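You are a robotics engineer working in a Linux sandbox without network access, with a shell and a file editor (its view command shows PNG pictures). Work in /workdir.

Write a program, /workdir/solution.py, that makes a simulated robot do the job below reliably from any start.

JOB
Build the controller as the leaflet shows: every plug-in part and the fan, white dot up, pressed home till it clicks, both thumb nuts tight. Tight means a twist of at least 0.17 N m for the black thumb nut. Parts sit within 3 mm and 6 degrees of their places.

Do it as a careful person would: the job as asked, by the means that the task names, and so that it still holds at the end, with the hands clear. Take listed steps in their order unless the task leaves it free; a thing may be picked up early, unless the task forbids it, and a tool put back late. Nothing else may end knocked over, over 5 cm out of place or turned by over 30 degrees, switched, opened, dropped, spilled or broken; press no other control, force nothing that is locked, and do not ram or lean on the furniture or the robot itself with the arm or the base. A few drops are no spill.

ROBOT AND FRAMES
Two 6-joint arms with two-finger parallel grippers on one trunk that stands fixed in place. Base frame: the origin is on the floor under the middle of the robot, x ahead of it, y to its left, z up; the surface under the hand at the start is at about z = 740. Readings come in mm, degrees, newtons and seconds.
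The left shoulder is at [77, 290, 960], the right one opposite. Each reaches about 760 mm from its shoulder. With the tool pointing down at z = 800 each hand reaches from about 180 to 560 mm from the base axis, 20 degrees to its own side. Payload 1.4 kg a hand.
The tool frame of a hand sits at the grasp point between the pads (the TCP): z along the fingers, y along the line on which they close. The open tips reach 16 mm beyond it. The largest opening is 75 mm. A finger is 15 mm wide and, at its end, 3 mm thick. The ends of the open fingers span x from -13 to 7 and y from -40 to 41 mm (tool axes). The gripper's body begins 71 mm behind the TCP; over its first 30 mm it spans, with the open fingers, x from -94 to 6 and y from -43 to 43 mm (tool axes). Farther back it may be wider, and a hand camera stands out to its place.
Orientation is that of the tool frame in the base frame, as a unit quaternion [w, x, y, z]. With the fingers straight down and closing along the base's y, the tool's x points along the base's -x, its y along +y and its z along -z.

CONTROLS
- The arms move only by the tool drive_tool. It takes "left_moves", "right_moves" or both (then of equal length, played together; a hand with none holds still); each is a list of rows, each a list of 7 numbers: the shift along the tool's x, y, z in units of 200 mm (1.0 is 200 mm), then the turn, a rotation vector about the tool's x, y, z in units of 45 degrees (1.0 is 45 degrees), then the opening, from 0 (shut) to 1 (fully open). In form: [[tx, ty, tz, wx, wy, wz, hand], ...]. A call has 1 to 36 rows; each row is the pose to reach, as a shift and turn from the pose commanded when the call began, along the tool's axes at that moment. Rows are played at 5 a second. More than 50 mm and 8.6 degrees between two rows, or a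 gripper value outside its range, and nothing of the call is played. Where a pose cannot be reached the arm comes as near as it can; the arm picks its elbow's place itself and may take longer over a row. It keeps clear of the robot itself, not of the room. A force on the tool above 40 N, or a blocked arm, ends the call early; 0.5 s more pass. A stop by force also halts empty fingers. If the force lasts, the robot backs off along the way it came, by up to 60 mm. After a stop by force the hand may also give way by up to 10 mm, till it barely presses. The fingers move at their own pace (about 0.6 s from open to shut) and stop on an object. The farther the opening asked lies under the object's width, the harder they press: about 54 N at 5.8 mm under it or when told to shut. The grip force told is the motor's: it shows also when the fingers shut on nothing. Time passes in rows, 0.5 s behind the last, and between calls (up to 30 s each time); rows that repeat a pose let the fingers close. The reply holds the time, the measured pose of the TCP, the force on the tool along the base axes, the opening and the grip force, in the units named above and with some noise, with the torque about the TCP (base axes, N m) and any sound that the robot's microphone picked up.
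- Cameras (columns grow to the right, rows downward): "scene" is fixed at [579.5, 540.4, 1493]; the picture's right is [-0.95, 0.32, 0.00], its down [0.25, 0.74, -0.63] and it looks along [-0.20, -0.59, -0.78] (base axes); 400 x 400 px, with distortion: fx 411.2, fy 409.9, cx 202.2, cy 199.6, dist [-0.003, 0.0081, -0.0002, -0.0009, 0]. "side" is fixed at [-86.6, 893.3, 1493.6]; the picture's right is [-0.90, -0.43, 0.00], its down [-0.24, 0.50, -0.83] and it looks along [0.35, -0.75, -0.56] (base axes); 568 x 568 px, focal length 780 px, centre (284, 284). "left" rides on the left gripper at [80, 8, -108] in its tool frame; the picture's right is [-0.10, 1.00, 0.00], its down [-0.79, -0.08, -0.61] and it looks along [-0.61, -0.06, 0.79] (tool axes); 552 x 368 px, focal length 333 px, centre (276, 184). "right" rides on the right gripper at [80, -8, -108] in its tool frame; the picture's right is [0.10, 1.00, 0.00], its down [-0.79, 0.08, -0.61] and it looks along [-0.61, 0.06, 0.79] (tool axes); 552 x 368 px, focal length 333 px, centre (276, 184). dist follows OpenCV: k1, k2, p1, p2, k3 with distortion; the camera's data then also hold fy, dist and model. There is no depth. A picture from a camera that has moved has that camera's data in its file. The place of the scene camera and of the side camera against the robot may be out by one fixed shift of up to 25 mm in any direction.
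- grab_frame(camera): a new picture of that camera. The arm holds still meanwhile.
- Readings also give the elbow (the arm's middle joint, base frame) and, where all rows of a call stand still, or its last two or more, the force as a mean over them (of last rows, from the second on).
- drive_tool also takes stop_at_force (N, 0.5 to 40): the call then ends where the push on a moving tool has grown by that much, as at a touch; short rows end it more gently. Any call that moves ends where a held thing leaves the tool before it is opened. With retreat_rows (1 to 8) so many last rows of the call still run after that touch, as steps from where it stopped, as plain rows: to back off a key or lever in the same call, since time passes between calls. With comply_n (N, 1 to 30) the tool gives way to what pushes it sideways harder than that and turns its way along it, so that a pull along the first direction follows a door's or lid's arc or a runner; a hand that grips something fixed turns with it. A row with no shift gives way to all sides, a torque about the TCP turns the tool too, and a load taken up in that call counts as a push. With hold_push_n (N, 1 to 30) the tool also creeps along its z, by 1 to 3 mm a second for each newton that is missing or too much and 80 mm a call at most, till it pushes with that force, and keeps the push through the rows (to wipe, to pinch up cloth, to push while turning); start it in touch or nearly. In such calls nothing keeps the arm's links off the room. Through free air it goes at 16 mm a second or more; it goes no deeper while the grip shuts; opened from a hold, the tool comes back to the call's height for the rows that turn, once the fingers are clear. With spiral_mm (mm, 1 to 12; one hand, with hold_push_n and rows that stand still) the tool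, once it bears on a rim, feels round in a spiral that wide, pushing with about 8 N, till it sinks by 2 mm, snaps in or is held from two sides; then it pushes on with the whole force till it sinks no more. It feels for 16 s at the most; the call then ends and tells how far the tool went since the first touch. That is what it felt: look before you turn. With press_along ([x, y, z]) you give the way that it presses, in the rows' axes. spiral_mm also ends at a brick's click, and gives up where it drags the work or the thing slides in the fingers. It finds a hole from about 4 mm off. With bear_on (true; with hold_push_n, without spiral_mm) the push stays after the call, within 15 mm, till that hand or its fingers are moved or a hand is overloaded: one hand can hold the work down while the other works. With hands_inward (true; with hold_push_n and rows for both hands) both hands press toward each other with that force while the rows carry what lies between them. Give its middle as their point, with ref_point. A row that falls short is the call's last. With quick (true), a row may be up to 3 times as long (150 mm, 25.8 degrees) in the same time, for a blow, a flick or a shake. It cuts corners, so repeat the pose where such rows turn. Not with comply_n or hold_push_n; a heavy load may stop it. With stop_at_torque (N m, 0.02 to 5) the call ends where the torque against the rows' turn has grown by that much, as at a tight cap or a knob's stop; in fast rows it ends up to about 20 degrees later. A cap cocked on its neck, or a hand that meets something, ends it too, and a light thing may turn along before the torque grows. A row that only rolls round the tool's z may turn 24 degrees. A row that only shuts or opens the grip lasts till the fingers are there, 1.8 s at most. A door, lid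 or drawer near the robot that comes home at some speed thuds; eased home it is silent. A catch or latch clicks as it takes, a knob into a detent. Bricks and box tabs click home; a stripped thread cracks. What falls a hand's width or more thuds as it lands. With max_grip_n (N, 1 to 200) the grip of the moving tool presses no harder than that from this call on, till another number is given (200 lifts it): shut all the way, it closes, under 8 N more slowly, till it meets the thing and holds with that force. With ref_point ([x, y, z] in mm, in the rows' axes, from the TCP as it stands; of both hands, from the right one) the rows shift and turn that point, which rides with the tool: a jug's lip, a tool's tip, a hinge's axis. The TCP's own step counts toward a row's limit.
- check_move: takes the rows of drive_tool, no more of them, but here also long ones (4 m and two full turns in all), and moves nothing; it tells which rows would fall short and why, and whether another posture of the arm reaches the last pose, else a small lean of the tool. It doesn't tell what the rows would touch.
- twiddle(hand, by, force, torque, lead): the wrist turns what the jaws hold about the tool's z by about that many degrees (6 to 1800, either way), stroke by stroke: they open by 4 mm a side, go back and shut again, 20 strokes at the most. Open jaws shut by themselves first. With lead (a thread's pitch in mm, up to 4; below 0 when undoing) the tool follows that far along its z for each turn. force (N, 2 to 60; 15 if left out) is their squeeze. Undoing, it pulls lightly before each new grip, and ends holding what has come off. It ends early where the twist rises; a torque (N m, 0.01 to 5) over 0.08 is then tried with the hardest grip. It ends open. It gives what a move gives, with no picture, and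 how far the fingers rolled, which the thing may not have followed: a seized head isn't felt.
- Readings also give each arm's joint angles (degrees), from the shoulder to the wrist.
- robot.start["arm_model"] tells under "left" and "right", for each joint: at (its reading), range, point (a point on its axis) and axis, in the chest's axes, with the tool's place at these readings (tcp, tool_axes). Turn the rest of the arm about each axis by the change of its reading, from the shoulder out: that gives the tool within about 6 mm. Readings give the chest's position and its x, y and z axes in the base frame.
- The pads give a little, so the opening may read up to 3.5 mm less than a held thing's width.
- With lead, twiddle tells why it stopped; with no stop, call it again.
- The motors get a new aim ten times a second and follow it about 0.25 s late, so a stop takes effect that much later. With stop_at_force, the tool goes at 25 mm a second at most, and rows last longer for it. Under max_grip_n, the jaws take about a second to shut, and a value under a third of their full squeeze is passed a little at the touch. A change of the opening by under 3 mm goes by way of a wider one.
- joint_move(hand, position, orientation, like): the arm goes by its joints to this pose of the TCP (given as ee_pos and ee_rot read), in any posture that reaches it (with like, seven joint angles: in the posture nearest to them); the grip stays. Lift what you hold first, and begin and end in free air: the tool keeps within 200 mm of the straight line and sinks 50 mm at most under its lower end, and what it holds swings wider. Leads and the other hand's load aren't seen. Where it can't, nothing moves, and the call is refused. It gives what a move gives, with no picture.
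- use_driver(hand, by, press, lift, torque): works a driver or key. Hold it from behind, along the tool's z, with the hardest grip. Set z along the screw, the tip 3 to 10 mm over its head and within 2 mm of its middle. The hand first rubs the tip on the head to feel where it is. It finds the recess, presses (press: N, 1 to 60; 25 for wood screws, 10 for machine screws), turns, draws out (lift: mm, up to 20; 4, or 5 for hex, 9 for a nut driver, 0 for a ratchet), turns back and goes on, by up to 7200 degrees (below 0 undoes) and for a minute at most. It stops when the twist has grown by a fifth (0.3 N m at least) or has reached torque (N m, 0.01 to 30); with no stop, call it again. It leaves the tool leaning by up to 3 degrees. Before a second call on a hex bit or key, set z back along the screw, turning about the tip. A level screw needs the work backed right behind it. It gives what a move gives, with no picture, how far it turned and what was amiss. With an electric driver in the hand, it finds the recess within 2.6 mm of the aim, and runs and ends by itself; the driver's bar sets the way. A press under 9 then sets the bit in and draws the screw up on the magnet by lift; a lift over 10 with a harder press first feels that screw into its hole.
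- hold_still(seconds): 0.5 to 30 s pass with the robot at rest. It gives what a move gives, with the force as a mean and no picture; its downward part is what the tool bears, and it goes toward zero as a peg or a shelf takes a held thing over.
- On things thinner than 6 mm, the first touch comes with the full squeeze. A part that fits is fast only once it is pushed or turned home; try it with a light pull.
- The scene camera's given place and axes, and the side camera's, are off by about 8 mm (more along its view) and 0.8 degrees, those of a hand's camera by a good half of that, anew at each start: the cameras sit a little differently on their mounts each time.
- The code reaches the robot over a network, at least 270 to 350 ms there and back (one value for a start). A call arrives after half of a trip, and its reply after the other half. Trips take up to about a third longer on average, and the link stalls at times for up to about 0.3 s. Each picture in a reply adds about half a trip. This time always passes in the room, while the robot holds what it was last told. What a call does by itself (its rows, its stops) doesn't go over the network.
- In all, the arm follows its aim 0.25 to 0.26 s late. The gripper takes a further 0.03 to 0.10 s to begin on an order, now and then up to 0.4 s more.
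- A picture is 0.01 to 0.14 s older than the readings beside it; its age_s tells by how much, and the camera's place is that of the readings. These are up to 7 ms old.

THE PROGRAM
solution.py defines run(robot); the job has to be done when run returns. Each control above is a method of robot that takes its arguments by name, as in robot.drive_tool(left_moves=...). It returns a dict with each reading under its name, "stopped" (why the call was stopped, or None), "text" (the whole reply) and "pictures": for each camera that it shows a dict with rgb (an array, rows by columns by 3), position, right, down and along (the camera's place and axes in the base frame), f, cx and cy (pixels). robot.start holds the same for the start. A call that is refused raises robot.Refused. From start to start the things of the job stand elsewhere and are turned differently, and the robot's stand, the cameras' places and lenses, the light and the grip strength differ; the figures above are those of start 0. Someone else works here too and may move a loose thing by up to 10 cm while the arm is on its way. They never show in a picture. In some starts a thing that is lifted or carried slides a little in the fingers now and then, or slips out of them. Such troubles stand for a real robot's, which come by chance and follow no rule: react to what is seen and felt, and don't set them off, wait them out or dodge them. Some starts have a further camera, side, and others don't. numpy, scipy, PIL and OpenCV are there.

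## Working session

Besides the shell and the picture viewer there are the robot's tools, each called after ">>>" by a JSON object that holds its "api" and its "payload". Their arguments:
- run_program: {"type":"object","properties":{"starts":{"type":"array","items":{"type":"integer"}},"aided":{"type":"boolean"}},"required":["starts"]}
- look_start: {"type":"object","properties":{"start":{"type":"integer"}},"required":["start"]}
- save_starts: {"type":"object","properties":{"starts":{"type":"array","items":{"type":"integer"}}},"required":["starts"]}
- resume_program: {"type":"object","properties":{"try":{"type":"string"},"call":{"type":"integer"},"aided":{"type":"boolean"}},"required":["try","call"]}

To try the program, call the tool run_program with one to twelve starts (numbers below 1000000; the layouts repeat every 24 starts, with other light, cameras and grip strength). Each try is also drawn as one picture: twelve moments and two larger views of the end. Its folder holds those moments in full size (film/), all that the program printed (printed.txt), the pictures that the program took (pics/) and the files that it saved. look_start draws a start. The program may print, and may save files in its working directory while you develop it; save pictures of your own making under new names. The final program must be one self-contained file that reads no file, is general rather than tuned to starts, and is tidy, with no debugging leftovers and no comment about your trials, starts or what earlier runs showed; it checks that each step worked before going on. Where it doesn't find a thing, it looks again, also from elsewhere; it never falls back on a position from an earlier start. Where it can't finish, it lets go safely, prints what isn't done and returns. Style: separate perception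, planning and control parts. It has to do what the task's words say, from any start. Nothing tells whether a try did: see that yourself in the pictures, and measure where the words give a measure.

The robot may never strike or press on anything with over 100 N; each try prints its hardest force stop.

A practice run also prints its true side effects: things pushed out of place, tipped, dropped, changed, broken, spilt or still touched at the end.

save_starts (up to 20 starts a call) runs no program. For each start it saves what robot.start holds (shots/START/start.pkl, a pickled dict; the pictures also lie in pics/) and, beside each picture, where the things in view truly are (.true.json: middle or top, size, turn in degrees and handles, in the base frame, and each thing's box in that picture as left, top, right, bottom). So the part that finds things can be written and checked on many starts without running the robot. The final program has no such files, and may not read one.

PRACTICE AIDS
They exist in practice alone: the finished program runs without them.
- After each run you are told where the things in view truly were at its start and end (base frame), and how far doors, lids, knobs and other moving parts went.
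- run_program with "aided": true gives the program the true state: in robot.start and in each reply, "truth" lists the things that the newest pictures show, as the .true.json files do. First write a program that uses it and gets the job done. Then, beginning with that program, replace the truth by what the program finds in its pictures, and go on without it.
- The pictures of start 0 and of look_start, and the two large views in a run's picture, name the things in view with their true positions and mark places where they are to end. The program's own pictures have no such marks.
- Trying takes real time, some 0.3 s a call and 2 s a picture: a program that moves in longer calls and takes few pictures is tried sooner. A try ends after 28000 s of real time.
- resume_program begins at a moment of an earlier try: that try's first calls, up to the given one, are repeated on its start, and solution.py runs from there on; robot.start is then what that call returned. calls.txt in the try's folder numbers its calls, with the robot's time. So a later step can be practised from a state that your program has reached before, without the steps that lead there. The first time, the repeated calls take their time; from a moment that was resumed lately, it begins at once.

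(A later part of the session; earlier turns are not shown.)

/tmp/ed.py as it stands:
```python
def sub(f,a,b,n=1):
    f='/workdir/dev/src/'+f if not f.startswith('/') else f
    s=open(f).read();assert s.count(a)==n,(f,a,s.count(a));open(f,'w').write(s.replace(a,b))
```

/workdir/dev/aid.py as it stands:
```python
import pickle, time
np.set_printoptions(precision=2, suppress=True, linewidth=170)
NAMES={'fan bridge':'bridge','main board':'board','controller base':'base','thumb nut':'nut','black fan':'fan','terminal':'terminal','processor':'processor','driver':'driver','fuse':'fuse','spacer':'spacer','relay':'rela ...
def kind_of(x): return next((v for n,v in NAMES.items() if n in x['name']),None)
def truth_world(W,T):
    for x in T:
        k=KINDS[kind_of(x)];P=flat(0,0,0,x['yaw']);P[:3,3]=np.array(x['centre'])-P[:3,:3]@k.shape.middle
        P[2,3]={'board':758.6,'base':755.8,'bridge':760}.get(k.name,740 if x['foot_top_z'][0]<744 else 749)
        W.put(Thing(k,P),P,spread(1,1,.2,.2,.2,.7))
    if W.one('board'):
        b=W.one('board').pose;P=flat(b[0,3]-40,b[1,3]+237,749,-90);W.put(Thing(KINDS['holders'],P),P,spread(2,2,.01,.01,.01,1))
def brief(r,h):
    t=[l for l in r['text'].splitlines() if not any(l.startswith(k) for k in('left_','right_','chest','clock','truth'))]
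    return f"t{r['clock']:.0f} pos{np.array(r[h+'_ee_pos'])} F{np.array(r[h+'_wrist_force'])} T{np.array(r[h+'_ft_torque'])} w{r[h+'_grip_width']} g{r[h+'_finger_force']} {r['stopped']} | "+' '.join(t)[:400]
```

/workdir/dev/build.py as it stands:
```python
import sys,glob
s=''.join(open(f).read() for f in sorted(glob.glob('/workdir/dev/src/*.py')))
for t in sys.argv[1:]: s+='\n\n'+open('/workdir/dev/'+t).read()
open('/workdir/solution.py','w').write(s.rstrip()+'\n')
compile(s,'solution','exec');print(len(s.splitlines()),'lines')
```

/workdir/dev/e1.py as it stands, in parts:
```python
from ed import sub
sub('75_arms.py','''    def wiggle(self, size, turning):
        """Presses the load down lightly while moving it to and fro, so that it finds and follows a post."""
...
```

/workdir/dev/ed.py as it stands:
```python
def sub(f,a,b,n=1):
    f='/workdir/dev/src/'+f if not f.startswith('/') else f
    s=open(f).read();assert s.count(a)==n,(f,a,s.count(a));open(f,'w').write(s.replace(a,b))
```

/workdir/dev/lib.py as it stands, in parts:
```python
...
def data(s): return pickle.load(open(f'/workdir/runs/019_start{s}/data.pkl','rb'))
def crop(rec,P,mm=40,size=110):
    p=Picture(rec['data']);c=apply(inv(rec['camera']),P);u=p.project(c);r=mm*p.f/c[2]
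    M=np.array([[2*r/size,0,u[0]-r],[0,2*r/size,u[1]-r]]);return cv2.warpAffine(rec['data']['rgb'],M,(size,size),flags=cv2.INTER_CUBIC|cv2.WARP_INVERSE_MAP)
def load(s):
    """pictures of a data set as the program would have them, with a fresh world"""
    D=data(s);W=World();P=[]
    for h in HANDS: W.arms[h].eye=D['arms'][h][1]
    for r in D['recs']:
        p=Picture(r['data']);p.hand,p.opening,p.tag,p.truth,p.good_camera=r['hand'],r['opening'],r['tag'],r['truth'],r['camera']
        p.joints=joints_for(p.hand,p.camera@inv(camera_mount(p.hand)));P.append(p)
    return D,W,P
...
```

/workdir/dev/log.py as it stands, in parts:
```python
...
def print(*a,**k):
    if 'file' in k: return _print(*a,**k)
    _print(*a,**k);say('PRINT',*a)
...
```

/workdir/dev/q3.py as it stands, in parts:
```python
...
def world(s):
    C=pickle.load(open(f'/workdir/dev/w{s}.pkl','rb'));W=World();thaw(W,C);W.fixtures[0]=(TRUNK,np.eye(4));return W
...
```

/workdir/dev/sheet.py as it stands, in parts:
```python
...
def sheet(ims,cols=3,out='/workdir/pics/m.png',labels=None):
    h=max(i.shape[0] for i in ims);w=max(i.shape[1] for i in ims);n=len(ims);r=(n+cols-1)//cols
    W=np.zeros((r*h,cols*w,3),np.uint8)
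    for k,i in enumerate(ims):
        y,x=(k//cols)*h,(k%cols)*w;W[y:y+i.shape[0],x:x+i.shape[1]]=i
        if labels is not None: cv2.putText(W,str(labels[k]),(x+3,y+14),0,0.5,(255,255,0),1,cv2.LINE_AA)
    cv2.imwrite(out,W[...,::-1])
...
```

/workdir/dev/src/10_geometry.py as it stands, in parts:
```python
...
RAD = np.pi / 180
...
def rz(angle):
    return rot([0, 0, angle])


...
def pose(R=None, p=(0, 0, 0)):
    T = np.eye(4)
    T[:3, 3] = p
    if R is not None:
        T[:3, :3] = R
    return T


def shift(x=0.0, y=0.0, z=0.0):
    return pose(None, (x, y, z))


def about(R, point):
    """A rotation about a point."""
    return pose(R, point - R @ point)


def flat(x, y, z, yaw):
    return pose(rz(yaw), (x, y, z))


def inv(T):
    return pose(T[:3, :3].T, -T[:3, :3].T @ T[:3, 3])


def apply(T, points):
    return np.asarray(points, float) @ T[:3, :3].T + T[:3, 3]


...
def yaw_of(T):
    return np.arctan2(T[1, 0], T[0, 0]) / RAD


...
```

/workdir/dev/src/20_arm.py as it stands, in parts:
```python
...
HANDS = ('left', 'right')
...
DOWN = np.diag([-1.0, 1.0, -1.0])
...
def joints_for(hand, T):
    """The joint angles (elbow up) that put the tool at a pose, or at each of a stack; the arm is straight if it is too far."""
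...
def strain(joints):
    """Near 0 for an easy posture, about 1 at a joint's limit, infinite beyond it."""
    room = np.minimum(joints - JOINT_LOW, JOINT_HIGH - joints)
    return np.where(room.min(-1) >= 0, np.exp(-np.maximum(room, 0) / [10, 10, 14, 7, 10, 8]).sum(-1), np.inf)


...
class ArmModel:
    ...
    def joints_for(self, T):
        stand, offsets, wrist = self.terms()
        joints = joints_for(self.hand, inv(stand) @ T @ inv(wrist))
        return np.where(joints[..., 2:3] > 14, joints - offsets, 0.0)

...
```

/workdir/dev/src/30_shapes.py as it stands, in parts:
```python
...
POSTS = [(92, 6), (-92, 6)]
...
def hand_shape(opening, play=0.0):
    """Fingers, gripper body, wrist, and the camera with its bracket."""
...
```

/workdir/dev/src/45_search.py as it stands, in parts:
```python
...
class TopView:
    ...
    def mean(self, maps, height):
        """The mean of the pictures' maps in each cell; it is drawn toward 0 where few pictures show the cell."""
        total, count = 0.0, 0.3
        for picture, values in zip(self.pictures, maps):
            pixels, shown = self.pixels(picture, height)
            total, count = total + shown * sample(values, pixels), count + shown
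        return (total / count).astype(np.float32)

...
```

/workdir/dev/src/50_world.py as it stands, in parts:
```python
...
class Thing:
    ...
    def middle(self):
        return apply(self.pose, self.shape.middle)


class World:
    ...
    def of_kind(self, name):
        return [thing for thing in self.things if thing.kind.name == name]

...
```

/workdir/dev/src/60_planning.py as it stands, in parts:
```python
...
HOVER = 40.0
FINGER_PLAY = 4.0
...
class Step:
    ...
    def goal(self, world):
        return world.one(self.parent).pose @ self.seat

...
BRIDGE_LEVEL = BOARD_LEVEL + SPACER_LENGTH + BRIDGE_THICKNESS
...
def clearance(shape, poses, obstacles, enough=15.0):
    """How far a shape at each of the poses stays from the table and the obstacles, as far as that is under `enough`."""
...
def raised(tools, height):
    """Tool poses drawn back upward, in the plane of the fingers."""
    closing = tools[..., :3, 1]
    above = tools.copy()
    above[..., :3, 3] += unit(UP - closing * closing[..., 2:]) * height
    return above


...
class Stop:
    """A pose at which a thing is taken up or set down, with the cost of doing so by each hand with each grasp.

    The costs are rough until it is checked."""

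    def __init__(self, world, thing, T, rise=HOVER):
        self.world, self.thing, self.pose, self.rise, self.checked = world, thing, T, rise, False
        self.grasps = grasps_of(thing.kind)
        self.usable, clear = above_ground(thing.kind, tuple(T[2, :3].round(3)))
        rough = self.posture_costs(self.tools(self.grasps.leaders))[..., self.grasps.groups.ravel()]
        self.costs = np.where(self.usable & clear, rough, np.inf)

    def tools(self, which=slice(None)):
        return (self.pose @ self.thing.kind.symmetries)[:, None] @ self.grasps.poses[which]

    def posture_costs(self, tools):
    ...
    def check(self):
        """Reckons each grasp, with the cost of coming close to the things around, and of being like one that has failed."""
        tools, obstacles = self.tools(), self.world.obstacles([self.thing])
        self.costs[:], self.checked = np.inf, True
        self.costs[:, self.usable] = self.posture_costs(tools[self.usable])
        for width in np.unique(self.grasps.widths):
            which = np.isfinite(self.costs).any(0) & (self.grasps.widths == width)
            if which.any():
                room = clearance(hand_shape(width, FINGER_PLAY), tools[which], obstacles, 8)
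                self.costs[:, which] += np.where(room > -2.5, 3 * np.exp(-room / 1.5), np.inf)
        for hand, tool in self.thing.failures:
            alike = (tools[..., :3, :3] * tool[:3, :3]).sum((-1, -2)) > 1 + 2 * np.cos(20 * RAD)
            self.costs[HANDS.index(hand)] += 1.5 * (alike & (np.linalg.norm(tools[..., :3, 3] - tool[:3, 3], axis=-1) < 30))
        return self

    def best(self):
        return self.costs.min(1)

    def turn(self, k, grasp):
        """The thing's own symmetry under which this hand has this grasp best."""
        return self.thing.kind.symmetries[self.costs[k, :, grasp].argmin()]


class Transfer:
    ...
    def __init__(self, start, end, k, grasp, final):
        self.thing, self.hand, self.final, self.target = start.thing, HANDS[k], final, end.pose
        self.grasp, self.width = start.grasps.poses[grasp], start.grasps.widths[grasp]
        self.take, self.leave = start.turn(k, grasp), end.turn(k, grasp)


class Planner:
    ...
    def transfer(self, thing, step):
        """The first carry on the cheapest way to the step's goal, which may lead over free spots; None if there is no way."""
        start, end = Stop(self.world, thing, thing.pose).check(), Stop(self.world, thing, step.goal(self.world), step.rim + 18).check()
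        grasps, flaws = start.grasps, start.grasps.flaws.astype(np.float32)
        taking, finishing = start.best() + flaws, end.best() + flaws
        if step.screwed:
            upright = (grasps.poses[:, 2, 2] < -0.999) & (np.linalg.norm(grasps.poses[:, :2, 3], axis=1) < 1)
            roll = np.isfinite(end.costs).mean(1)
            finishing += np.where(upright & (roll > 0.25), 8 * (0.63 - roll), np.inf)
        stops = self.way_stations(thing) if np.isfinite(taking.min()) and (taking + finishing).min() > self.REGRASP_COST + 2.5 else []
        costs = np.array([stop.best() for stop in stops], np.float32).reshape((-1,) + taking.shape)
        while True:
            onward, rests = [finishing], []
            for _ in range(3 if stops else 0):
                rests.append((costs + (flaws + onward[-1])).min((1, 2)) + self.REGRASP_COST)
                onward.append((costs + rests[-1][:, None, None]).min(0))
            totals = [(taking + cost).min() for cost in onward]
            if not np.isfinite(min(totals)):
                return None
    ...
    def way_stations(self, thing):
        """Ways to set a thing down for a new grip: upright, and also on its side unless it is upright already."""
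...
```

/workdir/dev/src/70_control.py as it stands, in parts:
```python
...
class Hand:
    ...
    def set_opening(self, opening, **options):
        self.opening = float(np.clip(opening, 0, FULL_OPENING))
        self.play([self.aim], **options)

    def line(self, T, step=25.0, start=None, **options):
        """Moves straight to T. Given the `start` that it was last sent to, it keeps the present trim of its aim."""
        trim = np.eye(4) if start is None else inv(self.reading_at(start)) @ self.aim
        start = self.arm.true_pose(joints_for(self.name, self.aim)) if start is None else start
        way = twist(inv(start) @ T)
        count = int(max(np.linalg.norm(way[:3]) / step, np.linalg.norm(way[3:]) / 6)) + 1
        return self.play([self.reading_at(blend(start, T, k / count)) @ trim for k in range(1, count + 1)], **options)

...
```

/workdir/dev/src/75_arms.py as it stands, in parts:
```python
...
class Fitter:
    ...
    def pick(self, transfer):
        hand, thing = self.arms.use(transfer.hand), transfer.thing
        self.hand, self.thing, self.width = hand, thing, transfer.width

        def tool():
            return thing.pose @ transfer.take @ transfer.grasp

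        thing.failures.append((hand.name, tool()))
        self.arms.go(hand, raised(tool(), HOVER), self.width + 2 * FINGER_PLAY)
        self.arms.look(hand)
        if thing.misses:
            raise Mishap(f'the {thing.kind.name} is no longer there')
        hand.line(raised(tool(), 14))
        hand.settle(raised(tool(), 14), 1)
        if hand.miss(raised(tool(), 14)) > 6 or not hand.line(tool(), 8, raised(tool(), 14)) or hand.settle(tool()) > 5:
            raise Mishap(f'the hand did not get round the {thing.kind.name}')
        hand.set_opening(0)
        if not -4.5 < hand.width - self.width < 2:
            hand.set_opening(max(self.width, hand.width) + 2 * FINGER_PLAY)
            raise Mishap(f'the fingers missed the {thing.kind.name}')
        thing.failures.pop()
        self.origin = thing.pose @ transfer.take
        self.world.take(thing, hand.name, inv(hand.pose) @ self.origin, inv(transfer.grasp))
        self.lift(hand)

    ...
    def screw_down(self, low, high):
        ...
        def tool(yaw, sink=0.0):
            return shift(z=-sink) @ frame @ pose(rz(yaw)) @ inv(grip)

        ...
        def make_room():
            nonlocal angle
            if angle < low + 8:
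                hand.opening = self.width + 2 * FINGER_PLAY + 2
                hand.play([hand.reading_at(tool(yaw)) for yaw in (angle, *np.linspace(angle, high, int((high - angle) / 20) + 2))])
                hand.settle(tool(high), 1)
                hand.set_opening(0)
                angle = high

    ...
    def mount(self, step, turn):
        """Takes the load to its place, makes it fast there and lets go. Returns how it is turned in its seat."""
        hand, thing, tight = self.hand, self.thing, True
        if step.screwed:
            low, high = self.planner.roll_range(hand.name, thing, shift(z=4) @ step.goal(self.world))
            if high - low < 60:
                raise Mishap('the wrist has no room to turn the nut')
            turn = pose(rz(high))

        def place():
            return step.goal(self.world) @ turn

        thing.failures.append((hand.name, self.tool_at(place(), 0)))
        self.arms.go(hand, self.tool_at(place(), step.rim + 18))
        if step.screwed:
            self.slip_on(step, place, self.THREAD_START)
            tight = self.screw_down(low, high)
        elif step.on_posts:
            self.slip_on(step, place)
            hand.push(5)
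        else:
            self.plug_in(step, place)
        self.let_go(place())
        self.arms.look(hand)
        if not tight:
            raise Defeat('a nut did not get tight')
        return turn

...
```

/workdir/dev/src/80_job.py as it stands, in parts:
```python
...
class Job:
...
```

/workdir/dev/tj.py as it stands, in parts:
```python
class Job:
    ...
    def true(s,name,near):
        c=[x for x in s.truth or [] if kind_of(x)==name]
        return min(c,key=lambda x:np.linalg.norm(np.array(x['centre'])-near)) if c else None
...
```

```bash
cd /workdir/dev; cat > q6.py <<'EOF'
from q3 import *
import glob
st=pickle.load(open(sorted(glob.glob('/workdir/shots/*/start.pkl'))[0],'rb'))
print([j['range'] for j in st['arm_model']['left']['joints']] if 'joints' in st['arm_model']['left'] else st['arm_model']['left'])
# true post places in all layouts
import json
rows=[]
for d in sorted(glob.glob('/workdir/shots/*/'),key=lambda d:int(d.split('/')[-2])):
    s=int(d.split('/')[-2])
    T=[x for f in glob.glob(d+'**/*.true.json',recursive=True) for x in (lambda j: j if isinstance(j,list) else j.get('things',[]))(json.load(open(f)))]
    b=[x for x in T if 'controller base' in x['name']]
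    if not b: continue
    b=b[0];B=flat(*b['centre'][:2],755.8,b['yaw']);out=[]
    for x,y in POSTS:
        P=B@shift(x,y,BRIDGE_LEVEL);best=[]
        for h in (3,18):
          r=[]
          for hand in HANDS:
            tools=np.array([P@pose(rz(a)@DOWN,(0,0,h+22)) for a in range(0,360,5)]);q=joints_for(hand,tools)
            r.append(int(np.isfinite(strain(q)).sum()*5))
          best.append(r)
        out.append((P[:2,3].round(),best))
    if s<24: print(s,out)
EOF
timeout 200 python3 q6.py
```

```text
{'at': [29.75, 13.45, 0.0, 92.59, 73.83, 89.71, 29.41], 'range': [[-148.0, 173.0], [-88.0, 118.0], [0.0, 0.0], [2.0, 175.0], [-88.0, 88.0], [2.0, 178.0], [-118.0, 118.0]], 'point': [[60.0, 300.0, -40.9], [77.4, 290.1, 0.0], [77.4, 290.1, 0.0], [130.7, 259.6, 256.8], [349.5, 134.5, 246.7], [383.9, 114.9, 172.8], [349.6, 134.3, 137.4]], 'axis': [[0.0, 0.0, -1.0], [0.4962, 0.8682, 0.0], [0.0, 0.0, 0.0], [0.4962, 0.8682, 0.0], [0.4962, 0.8682, 0.0], [0.8682, -0.4962, 0.0023], [0.0005, 0.0056, 1.0]], 'slides': [False, False, False, False, False, False, False], 'tcp': [305.6, 133.8, 6.5], 'tool_axes': [[-1.0, 0.006, 0.0005], [0.006, 1.0, -0.0056], [-0.0005, -0.0056, -1.0]]}
0 [(array([ 417., -165.]), [[0, 235], [0, 235]]), (array([417.,  19.]), [[235, 185], [235, 160]])]
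1 [(array([ 367., -215.]), [[0, 240], [0, 240]]), (array([367., -31.]), [[240, 235], [240, 235]])]
2 [(array([ 417., -215.]), [[0, 240], [0, 240]]), (array([417., -31.]), [[145, 240], [125, 240]])]
3 [(array([ 367., -115.]), [[55, 240], [45, 240]]), (array([367.,  69.]), [[240, 180], [240, 150]])]
4 [(array([ 417., -165.]), [[0, 235], [0, 235]]), (array([417.,  19.]), [[235, 185], [235, 160]])]
5 [(array([ 417., -165.]), [[0, 235], [0, 235]]), (array([417.,  19.]), [[235, 185], [235, 160]])]
6 [(array([ 467., -115.]), [[0, 235], [0, 235]]), (array([467.,  69.]), [[235, 0], [235, 0]])]
7 [(array([ 467., -115.]), [[0, 235], [0, 235]]), (array([467.,  69.]), [[235, 0], [235, 0]])]
8 [(array([ 467., -165.]), [[0, 240], [0, 240]]), (array([467.,  19.]), [[120, 55], [100, 45]])]
9 [(array([340.,  70.]), [[235, 240], [235, 240]]), (array([ 372., -112.]), [[55, 240], [45, 240]])]
10 [(array([ 417., -215.]), [[0, 240], [0, 240]]), (array([417., -31.]), [[145, 240], [125, 240]])]
11 [(array([367., -15.]), [[235, 240], [235, 240]]), (array([367., 169.]), [[240, 0], [240, 0]])]
12 [(array([ 417., -165.]), [[0, 235], [0, 235]]), (array([417.,  19.]), [[235, 185], [235, 160]])]
13 [(array([ 367., -165.]), [[0, 240], [0, 240]]), (array([367.,  19.]), [[240, 235], [240, 235]])]
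14 [(array([ 417., -165.]), [[0, 235], [0, 235]]), (array([417.,  19.]), [[235, 185], [235, 160]])]
15 [(array([ 367., -165.]), [[0, 240], [0, 240]]), (array([367.,  19.]), [[240, 235], [240, 235]])]
16 [(array([ 417., -165.]), [[0, 235], [0, 235]]), (array([417.,  19.]), [[235, 185], [235, 160]])]
17 [(array([ 417., -215.]), [[0, 240], [0, 240]]), (array([417., -31.]), [[145, 240], [125, 240]])]
18 [(array([ 367., -165.]), [[0, 240], [0, 240]]), (array([367.,  19.]), [[240, 235], [240, 235]])]
19 [(array([ 467., -115.]), [[0, 235], [0, 235]]), (array([467.,  69.]), [[235, 0], [235, 0]])]
20 [(array([ 467., -115.]), [[0, 235], [0, 235]]), (array([467.,  69.]), [[235, 0], [235, 0]])]
21 [(array([ 417., -215.]), [[0, 240], [0, 240]]), (array([417., -31.]), [[145, 240], [125, 240]])]
22 [(array([ 417., -215.]), [[0, 240], [0, 240]]), (array([417., -31.]), [[145, 240], [125, 240]])]
23 [(array([ 467., -115.]), [[0, 235], [0, 235]]), (array([467.,  69.]), [[235, 0], [235, 0]])]
```

```bash
cd /workdir/dev; cat > e2.py <<'EOF'
from ed import sub
sub('60_planning.py','''    The costs are rough until it is checked."""

    def __init__(self, world, thing, T, rise=HOVER):
        self.world, self.thing, self.pose, self.rise, self.checked = world, thing, T, rise, False
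''','''    The costs are rough until it is checked. The fingers open by `play` on each side."""

    def __init__(self, world, thing, T, rise=HOVER, play=FINGER_PLAY):
        self.world, self.thing, self.pose, self.rise, self.play, self.checked = world, thing, T, rise, play, False
''')
sub('60_planning.py','''room = clearance(hand_shape(width, FINGER_PLAY), tools[which], obstacles, 8)''','''room = clearance(hand_shape(width, self.play), tools[which], obstacles, 8)''')
sub('60_planning.py','''        self.take, self.leave = start.turn(k, grasp), end.turn(k, grasp)
''','''        self.opening = self.width + 2 * start.play
        self.take, self.leave = inv(self.thing.pose) @ start.pose @ start.turn(k, grasp), end.turn(k, grasp)
''')
sub('60_planning.py','''        """The first carry on the cheapest way to the step's goal, which may lead over free spots; None if there is no way."""
        start, end = Stop(self.world, thing, thing.pose).check(), Stop(self.world, thing, step.goal(self.world), step.rim + 18).check()
        grasps, flaws = start.grasps, start.grasps.flaws.astype(np.float32)
        taking, finishing = start.best() + flaws, end.best() + flaws
        if step.screwed:
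            upright = (grasps.poses[:, 2, 2] < -0.999) & (np.linalg.norm(grasps.poses[:, :2, 3], axis=1) < 1)
            roll = np.isfinite(end.costs).mean(1)
            finishing += np.where(upright & (roll > 0.25), 8 * (0.63 - roll), np.inf)
        stops = self.way_stations(thing) if np.isfinite(taking.min()) and (taking + finishing).min() > self.REGRASP_COST + 2.5 else []
''','''        """The next carry toward the step's goal, or None. If need be the hand comes askew, and its pads turn the thing into line."""
        end = Stop(self.world, thing, step.goal(self.world), step.rim + 18).check()
        for askew in (0,) if thing.kind.large or thing.kind.round else (0, 18, -18, 32, -32):
            start = Stop(self.world, thing, about(rz(askew), thing.middle) @ thing.pose, play=FINGER_PLAY + abs(askew) / 4)
            transfer = self.first_carry(start.check(), end, step.screwed)
            if transfer:
                return transfer
        return None

    def first_carry(self, start, end, screwed):
        """The first carry on the cheapest way, which may lead over free spots; None if there is no way."""
        thing, grasps, flaws = start.thing, start.grasps, start.grasps.flaws.astype(np.float32)
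        taking, finishing = start.best() + flaws, end.best() + flaws
        if screwed:
            lean, roll = np.arccos(np.clip(-grasps.poses[:, 2, 2], -1, 1)) / RAD, np.isfinite(end.costs).mean(1)
            centred = np.linalg.norm(grasps.poses[:, :2, 3] + 11 * grasps.poses[:, :2, 2], axis=1) < 2
            finishing += np.where(centred & (lean < 21) & (roll > 0.2), 12 * (0.63 - roll) + np.sqrt(lean) / 2, np.inf)
        stops = self.way_stations(thing) if np.isfinite(taking.min()) and (taking + finishing).min() > self.REGRASP_COST + 2.5 else []
''')
sub('75_arms.py','''raised(tool(), HOVER), self.width + 2 * FINGER_PLAY)''','''raised(tool(), HOVER), transfer.opening)''')
sub('75_arms.py','''hand.set_opening(max(self.width, hand.width) + 2 * FINGER_PLAY)''','''hand.set_opening(max(transfer.opening, hand.width + 2 * FINGER_PLAY))''')
sub('75_arms.py','''int((high - angle) / 20) + 2''','''int((high - angle) / 8) + 2''')
sub('75_arms.py','''shift(z=4) @ step.goal(self.world))''','''shift(z=step.rim + 10) @ step.goal(self.world))''')
sub('75_arms.py','''if high - low < 60:''','''if high - low < 50:''')
EOF
python3 e2.py; (timeout 280 python3 q2.py 26 > /tmp/a.txt &  timeout 280 python3 q2.py 32 > /tmp/b.txt; wait); cat /tmp/a.txt /tmp/b.txt
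cat > q7.py <<'EOF'
from q3 import *
D=data(32);recs=[r for r in D['recs'] if r['tag'][0]=='driver' and np.linalg.norm(np.array(r['tag'][1][:2])-(715,34))<40]
sheet([crop(r,np.array(r['tag'][1]),90,400) for r in recs[:3]],3)
W=world(32);print([ (T[:3,3].round(),yaw_of(T)) for sh,T in W.fixtures]);th=min(W.of_kind('driver'),key=lambda t:np.linalg.norm(t.middle[:2]-(715,34)));print(th.pose.round(2),apply(inv(W.fixtures[1][1]),th.middle))
EOF
python3 q7.py
```

```text
  processor [636. 103. 755.] tilt21 left w52.0 lean38/45 strain[0.3 0.1] room[0.9 3.4] -> [300. -20. 740.] tilt0 10s
  processor [300. -20. 749.] tilt0 right w16.0 lean10/10 strain[0. 0.] room[8. 4.] final 2s
/workdir/dev/w26.pkl 48s
  processor [628. 138. 758.] tilt0 left w52.0 lean30/30 strain[0.2 0. ] room[-1.5  3.8] -> [300. -10. 740.] tilt0 5s
  processor [300. -10. 749.] tilt0 right w16.0 lean15/15 strain[0.  0.2] room[8. 4.] final 1s
  NO WAY driver [715.  34. 750.] tilt 178
  nut [ 715. -369.  747.] tilt0 right w23.7 lean50/50 strain[0.1 0. ] room[4.6 5. ] -> [370.  90. 740.] tilt0 12s
  nut [370.  90. 747.] tilt0 left w23.7 lean15/15 strain[0.  0.1] room[2.6 2.6] final 3s
/workdir/dev/w32.pkl 55s
[(array([0., 0., 0.]), np.float64(0.0)), (array([ 736., -118.,  740.]), np.float64(-3.5339226722717285)), (array([0., 0., 0.]), np.float64(0.0)), (array([0., 0., 0.]), np.float64(0.0))]
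[[  0.99  -0.16  -0.03 715.21]
 [ -0.16  -0.99   0.01  33.47]
 [ -0.04  -0.01  -1.   759.3 ]
 [  0.     0.     0.     1.  ]] [-30.84 149.68   9.66]
```

View /workdir/pics/m.png

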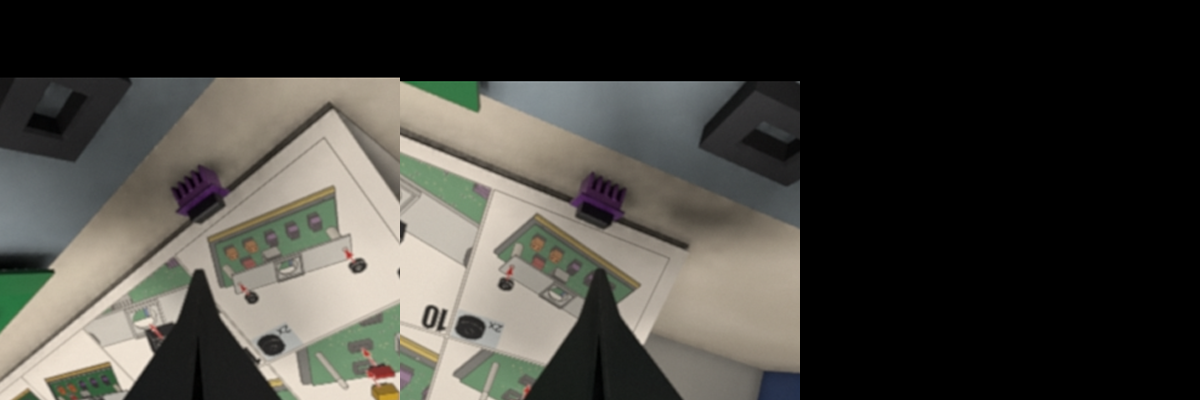

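```bash
cd /workdir/dev; cat > skip.py <<'EOF'
_install=Job.install
def _inst(s,step):
    try: _install(s,step)
    except Defeat as e:
        print('SKIP',step.kind.name,e)
        if step.parent!='board': raise
Job.install=_inst
Job.ATTEMPTS=8
EOF
python3 build.py aid.py log.py skip.py
```

```text
2297 lines
```

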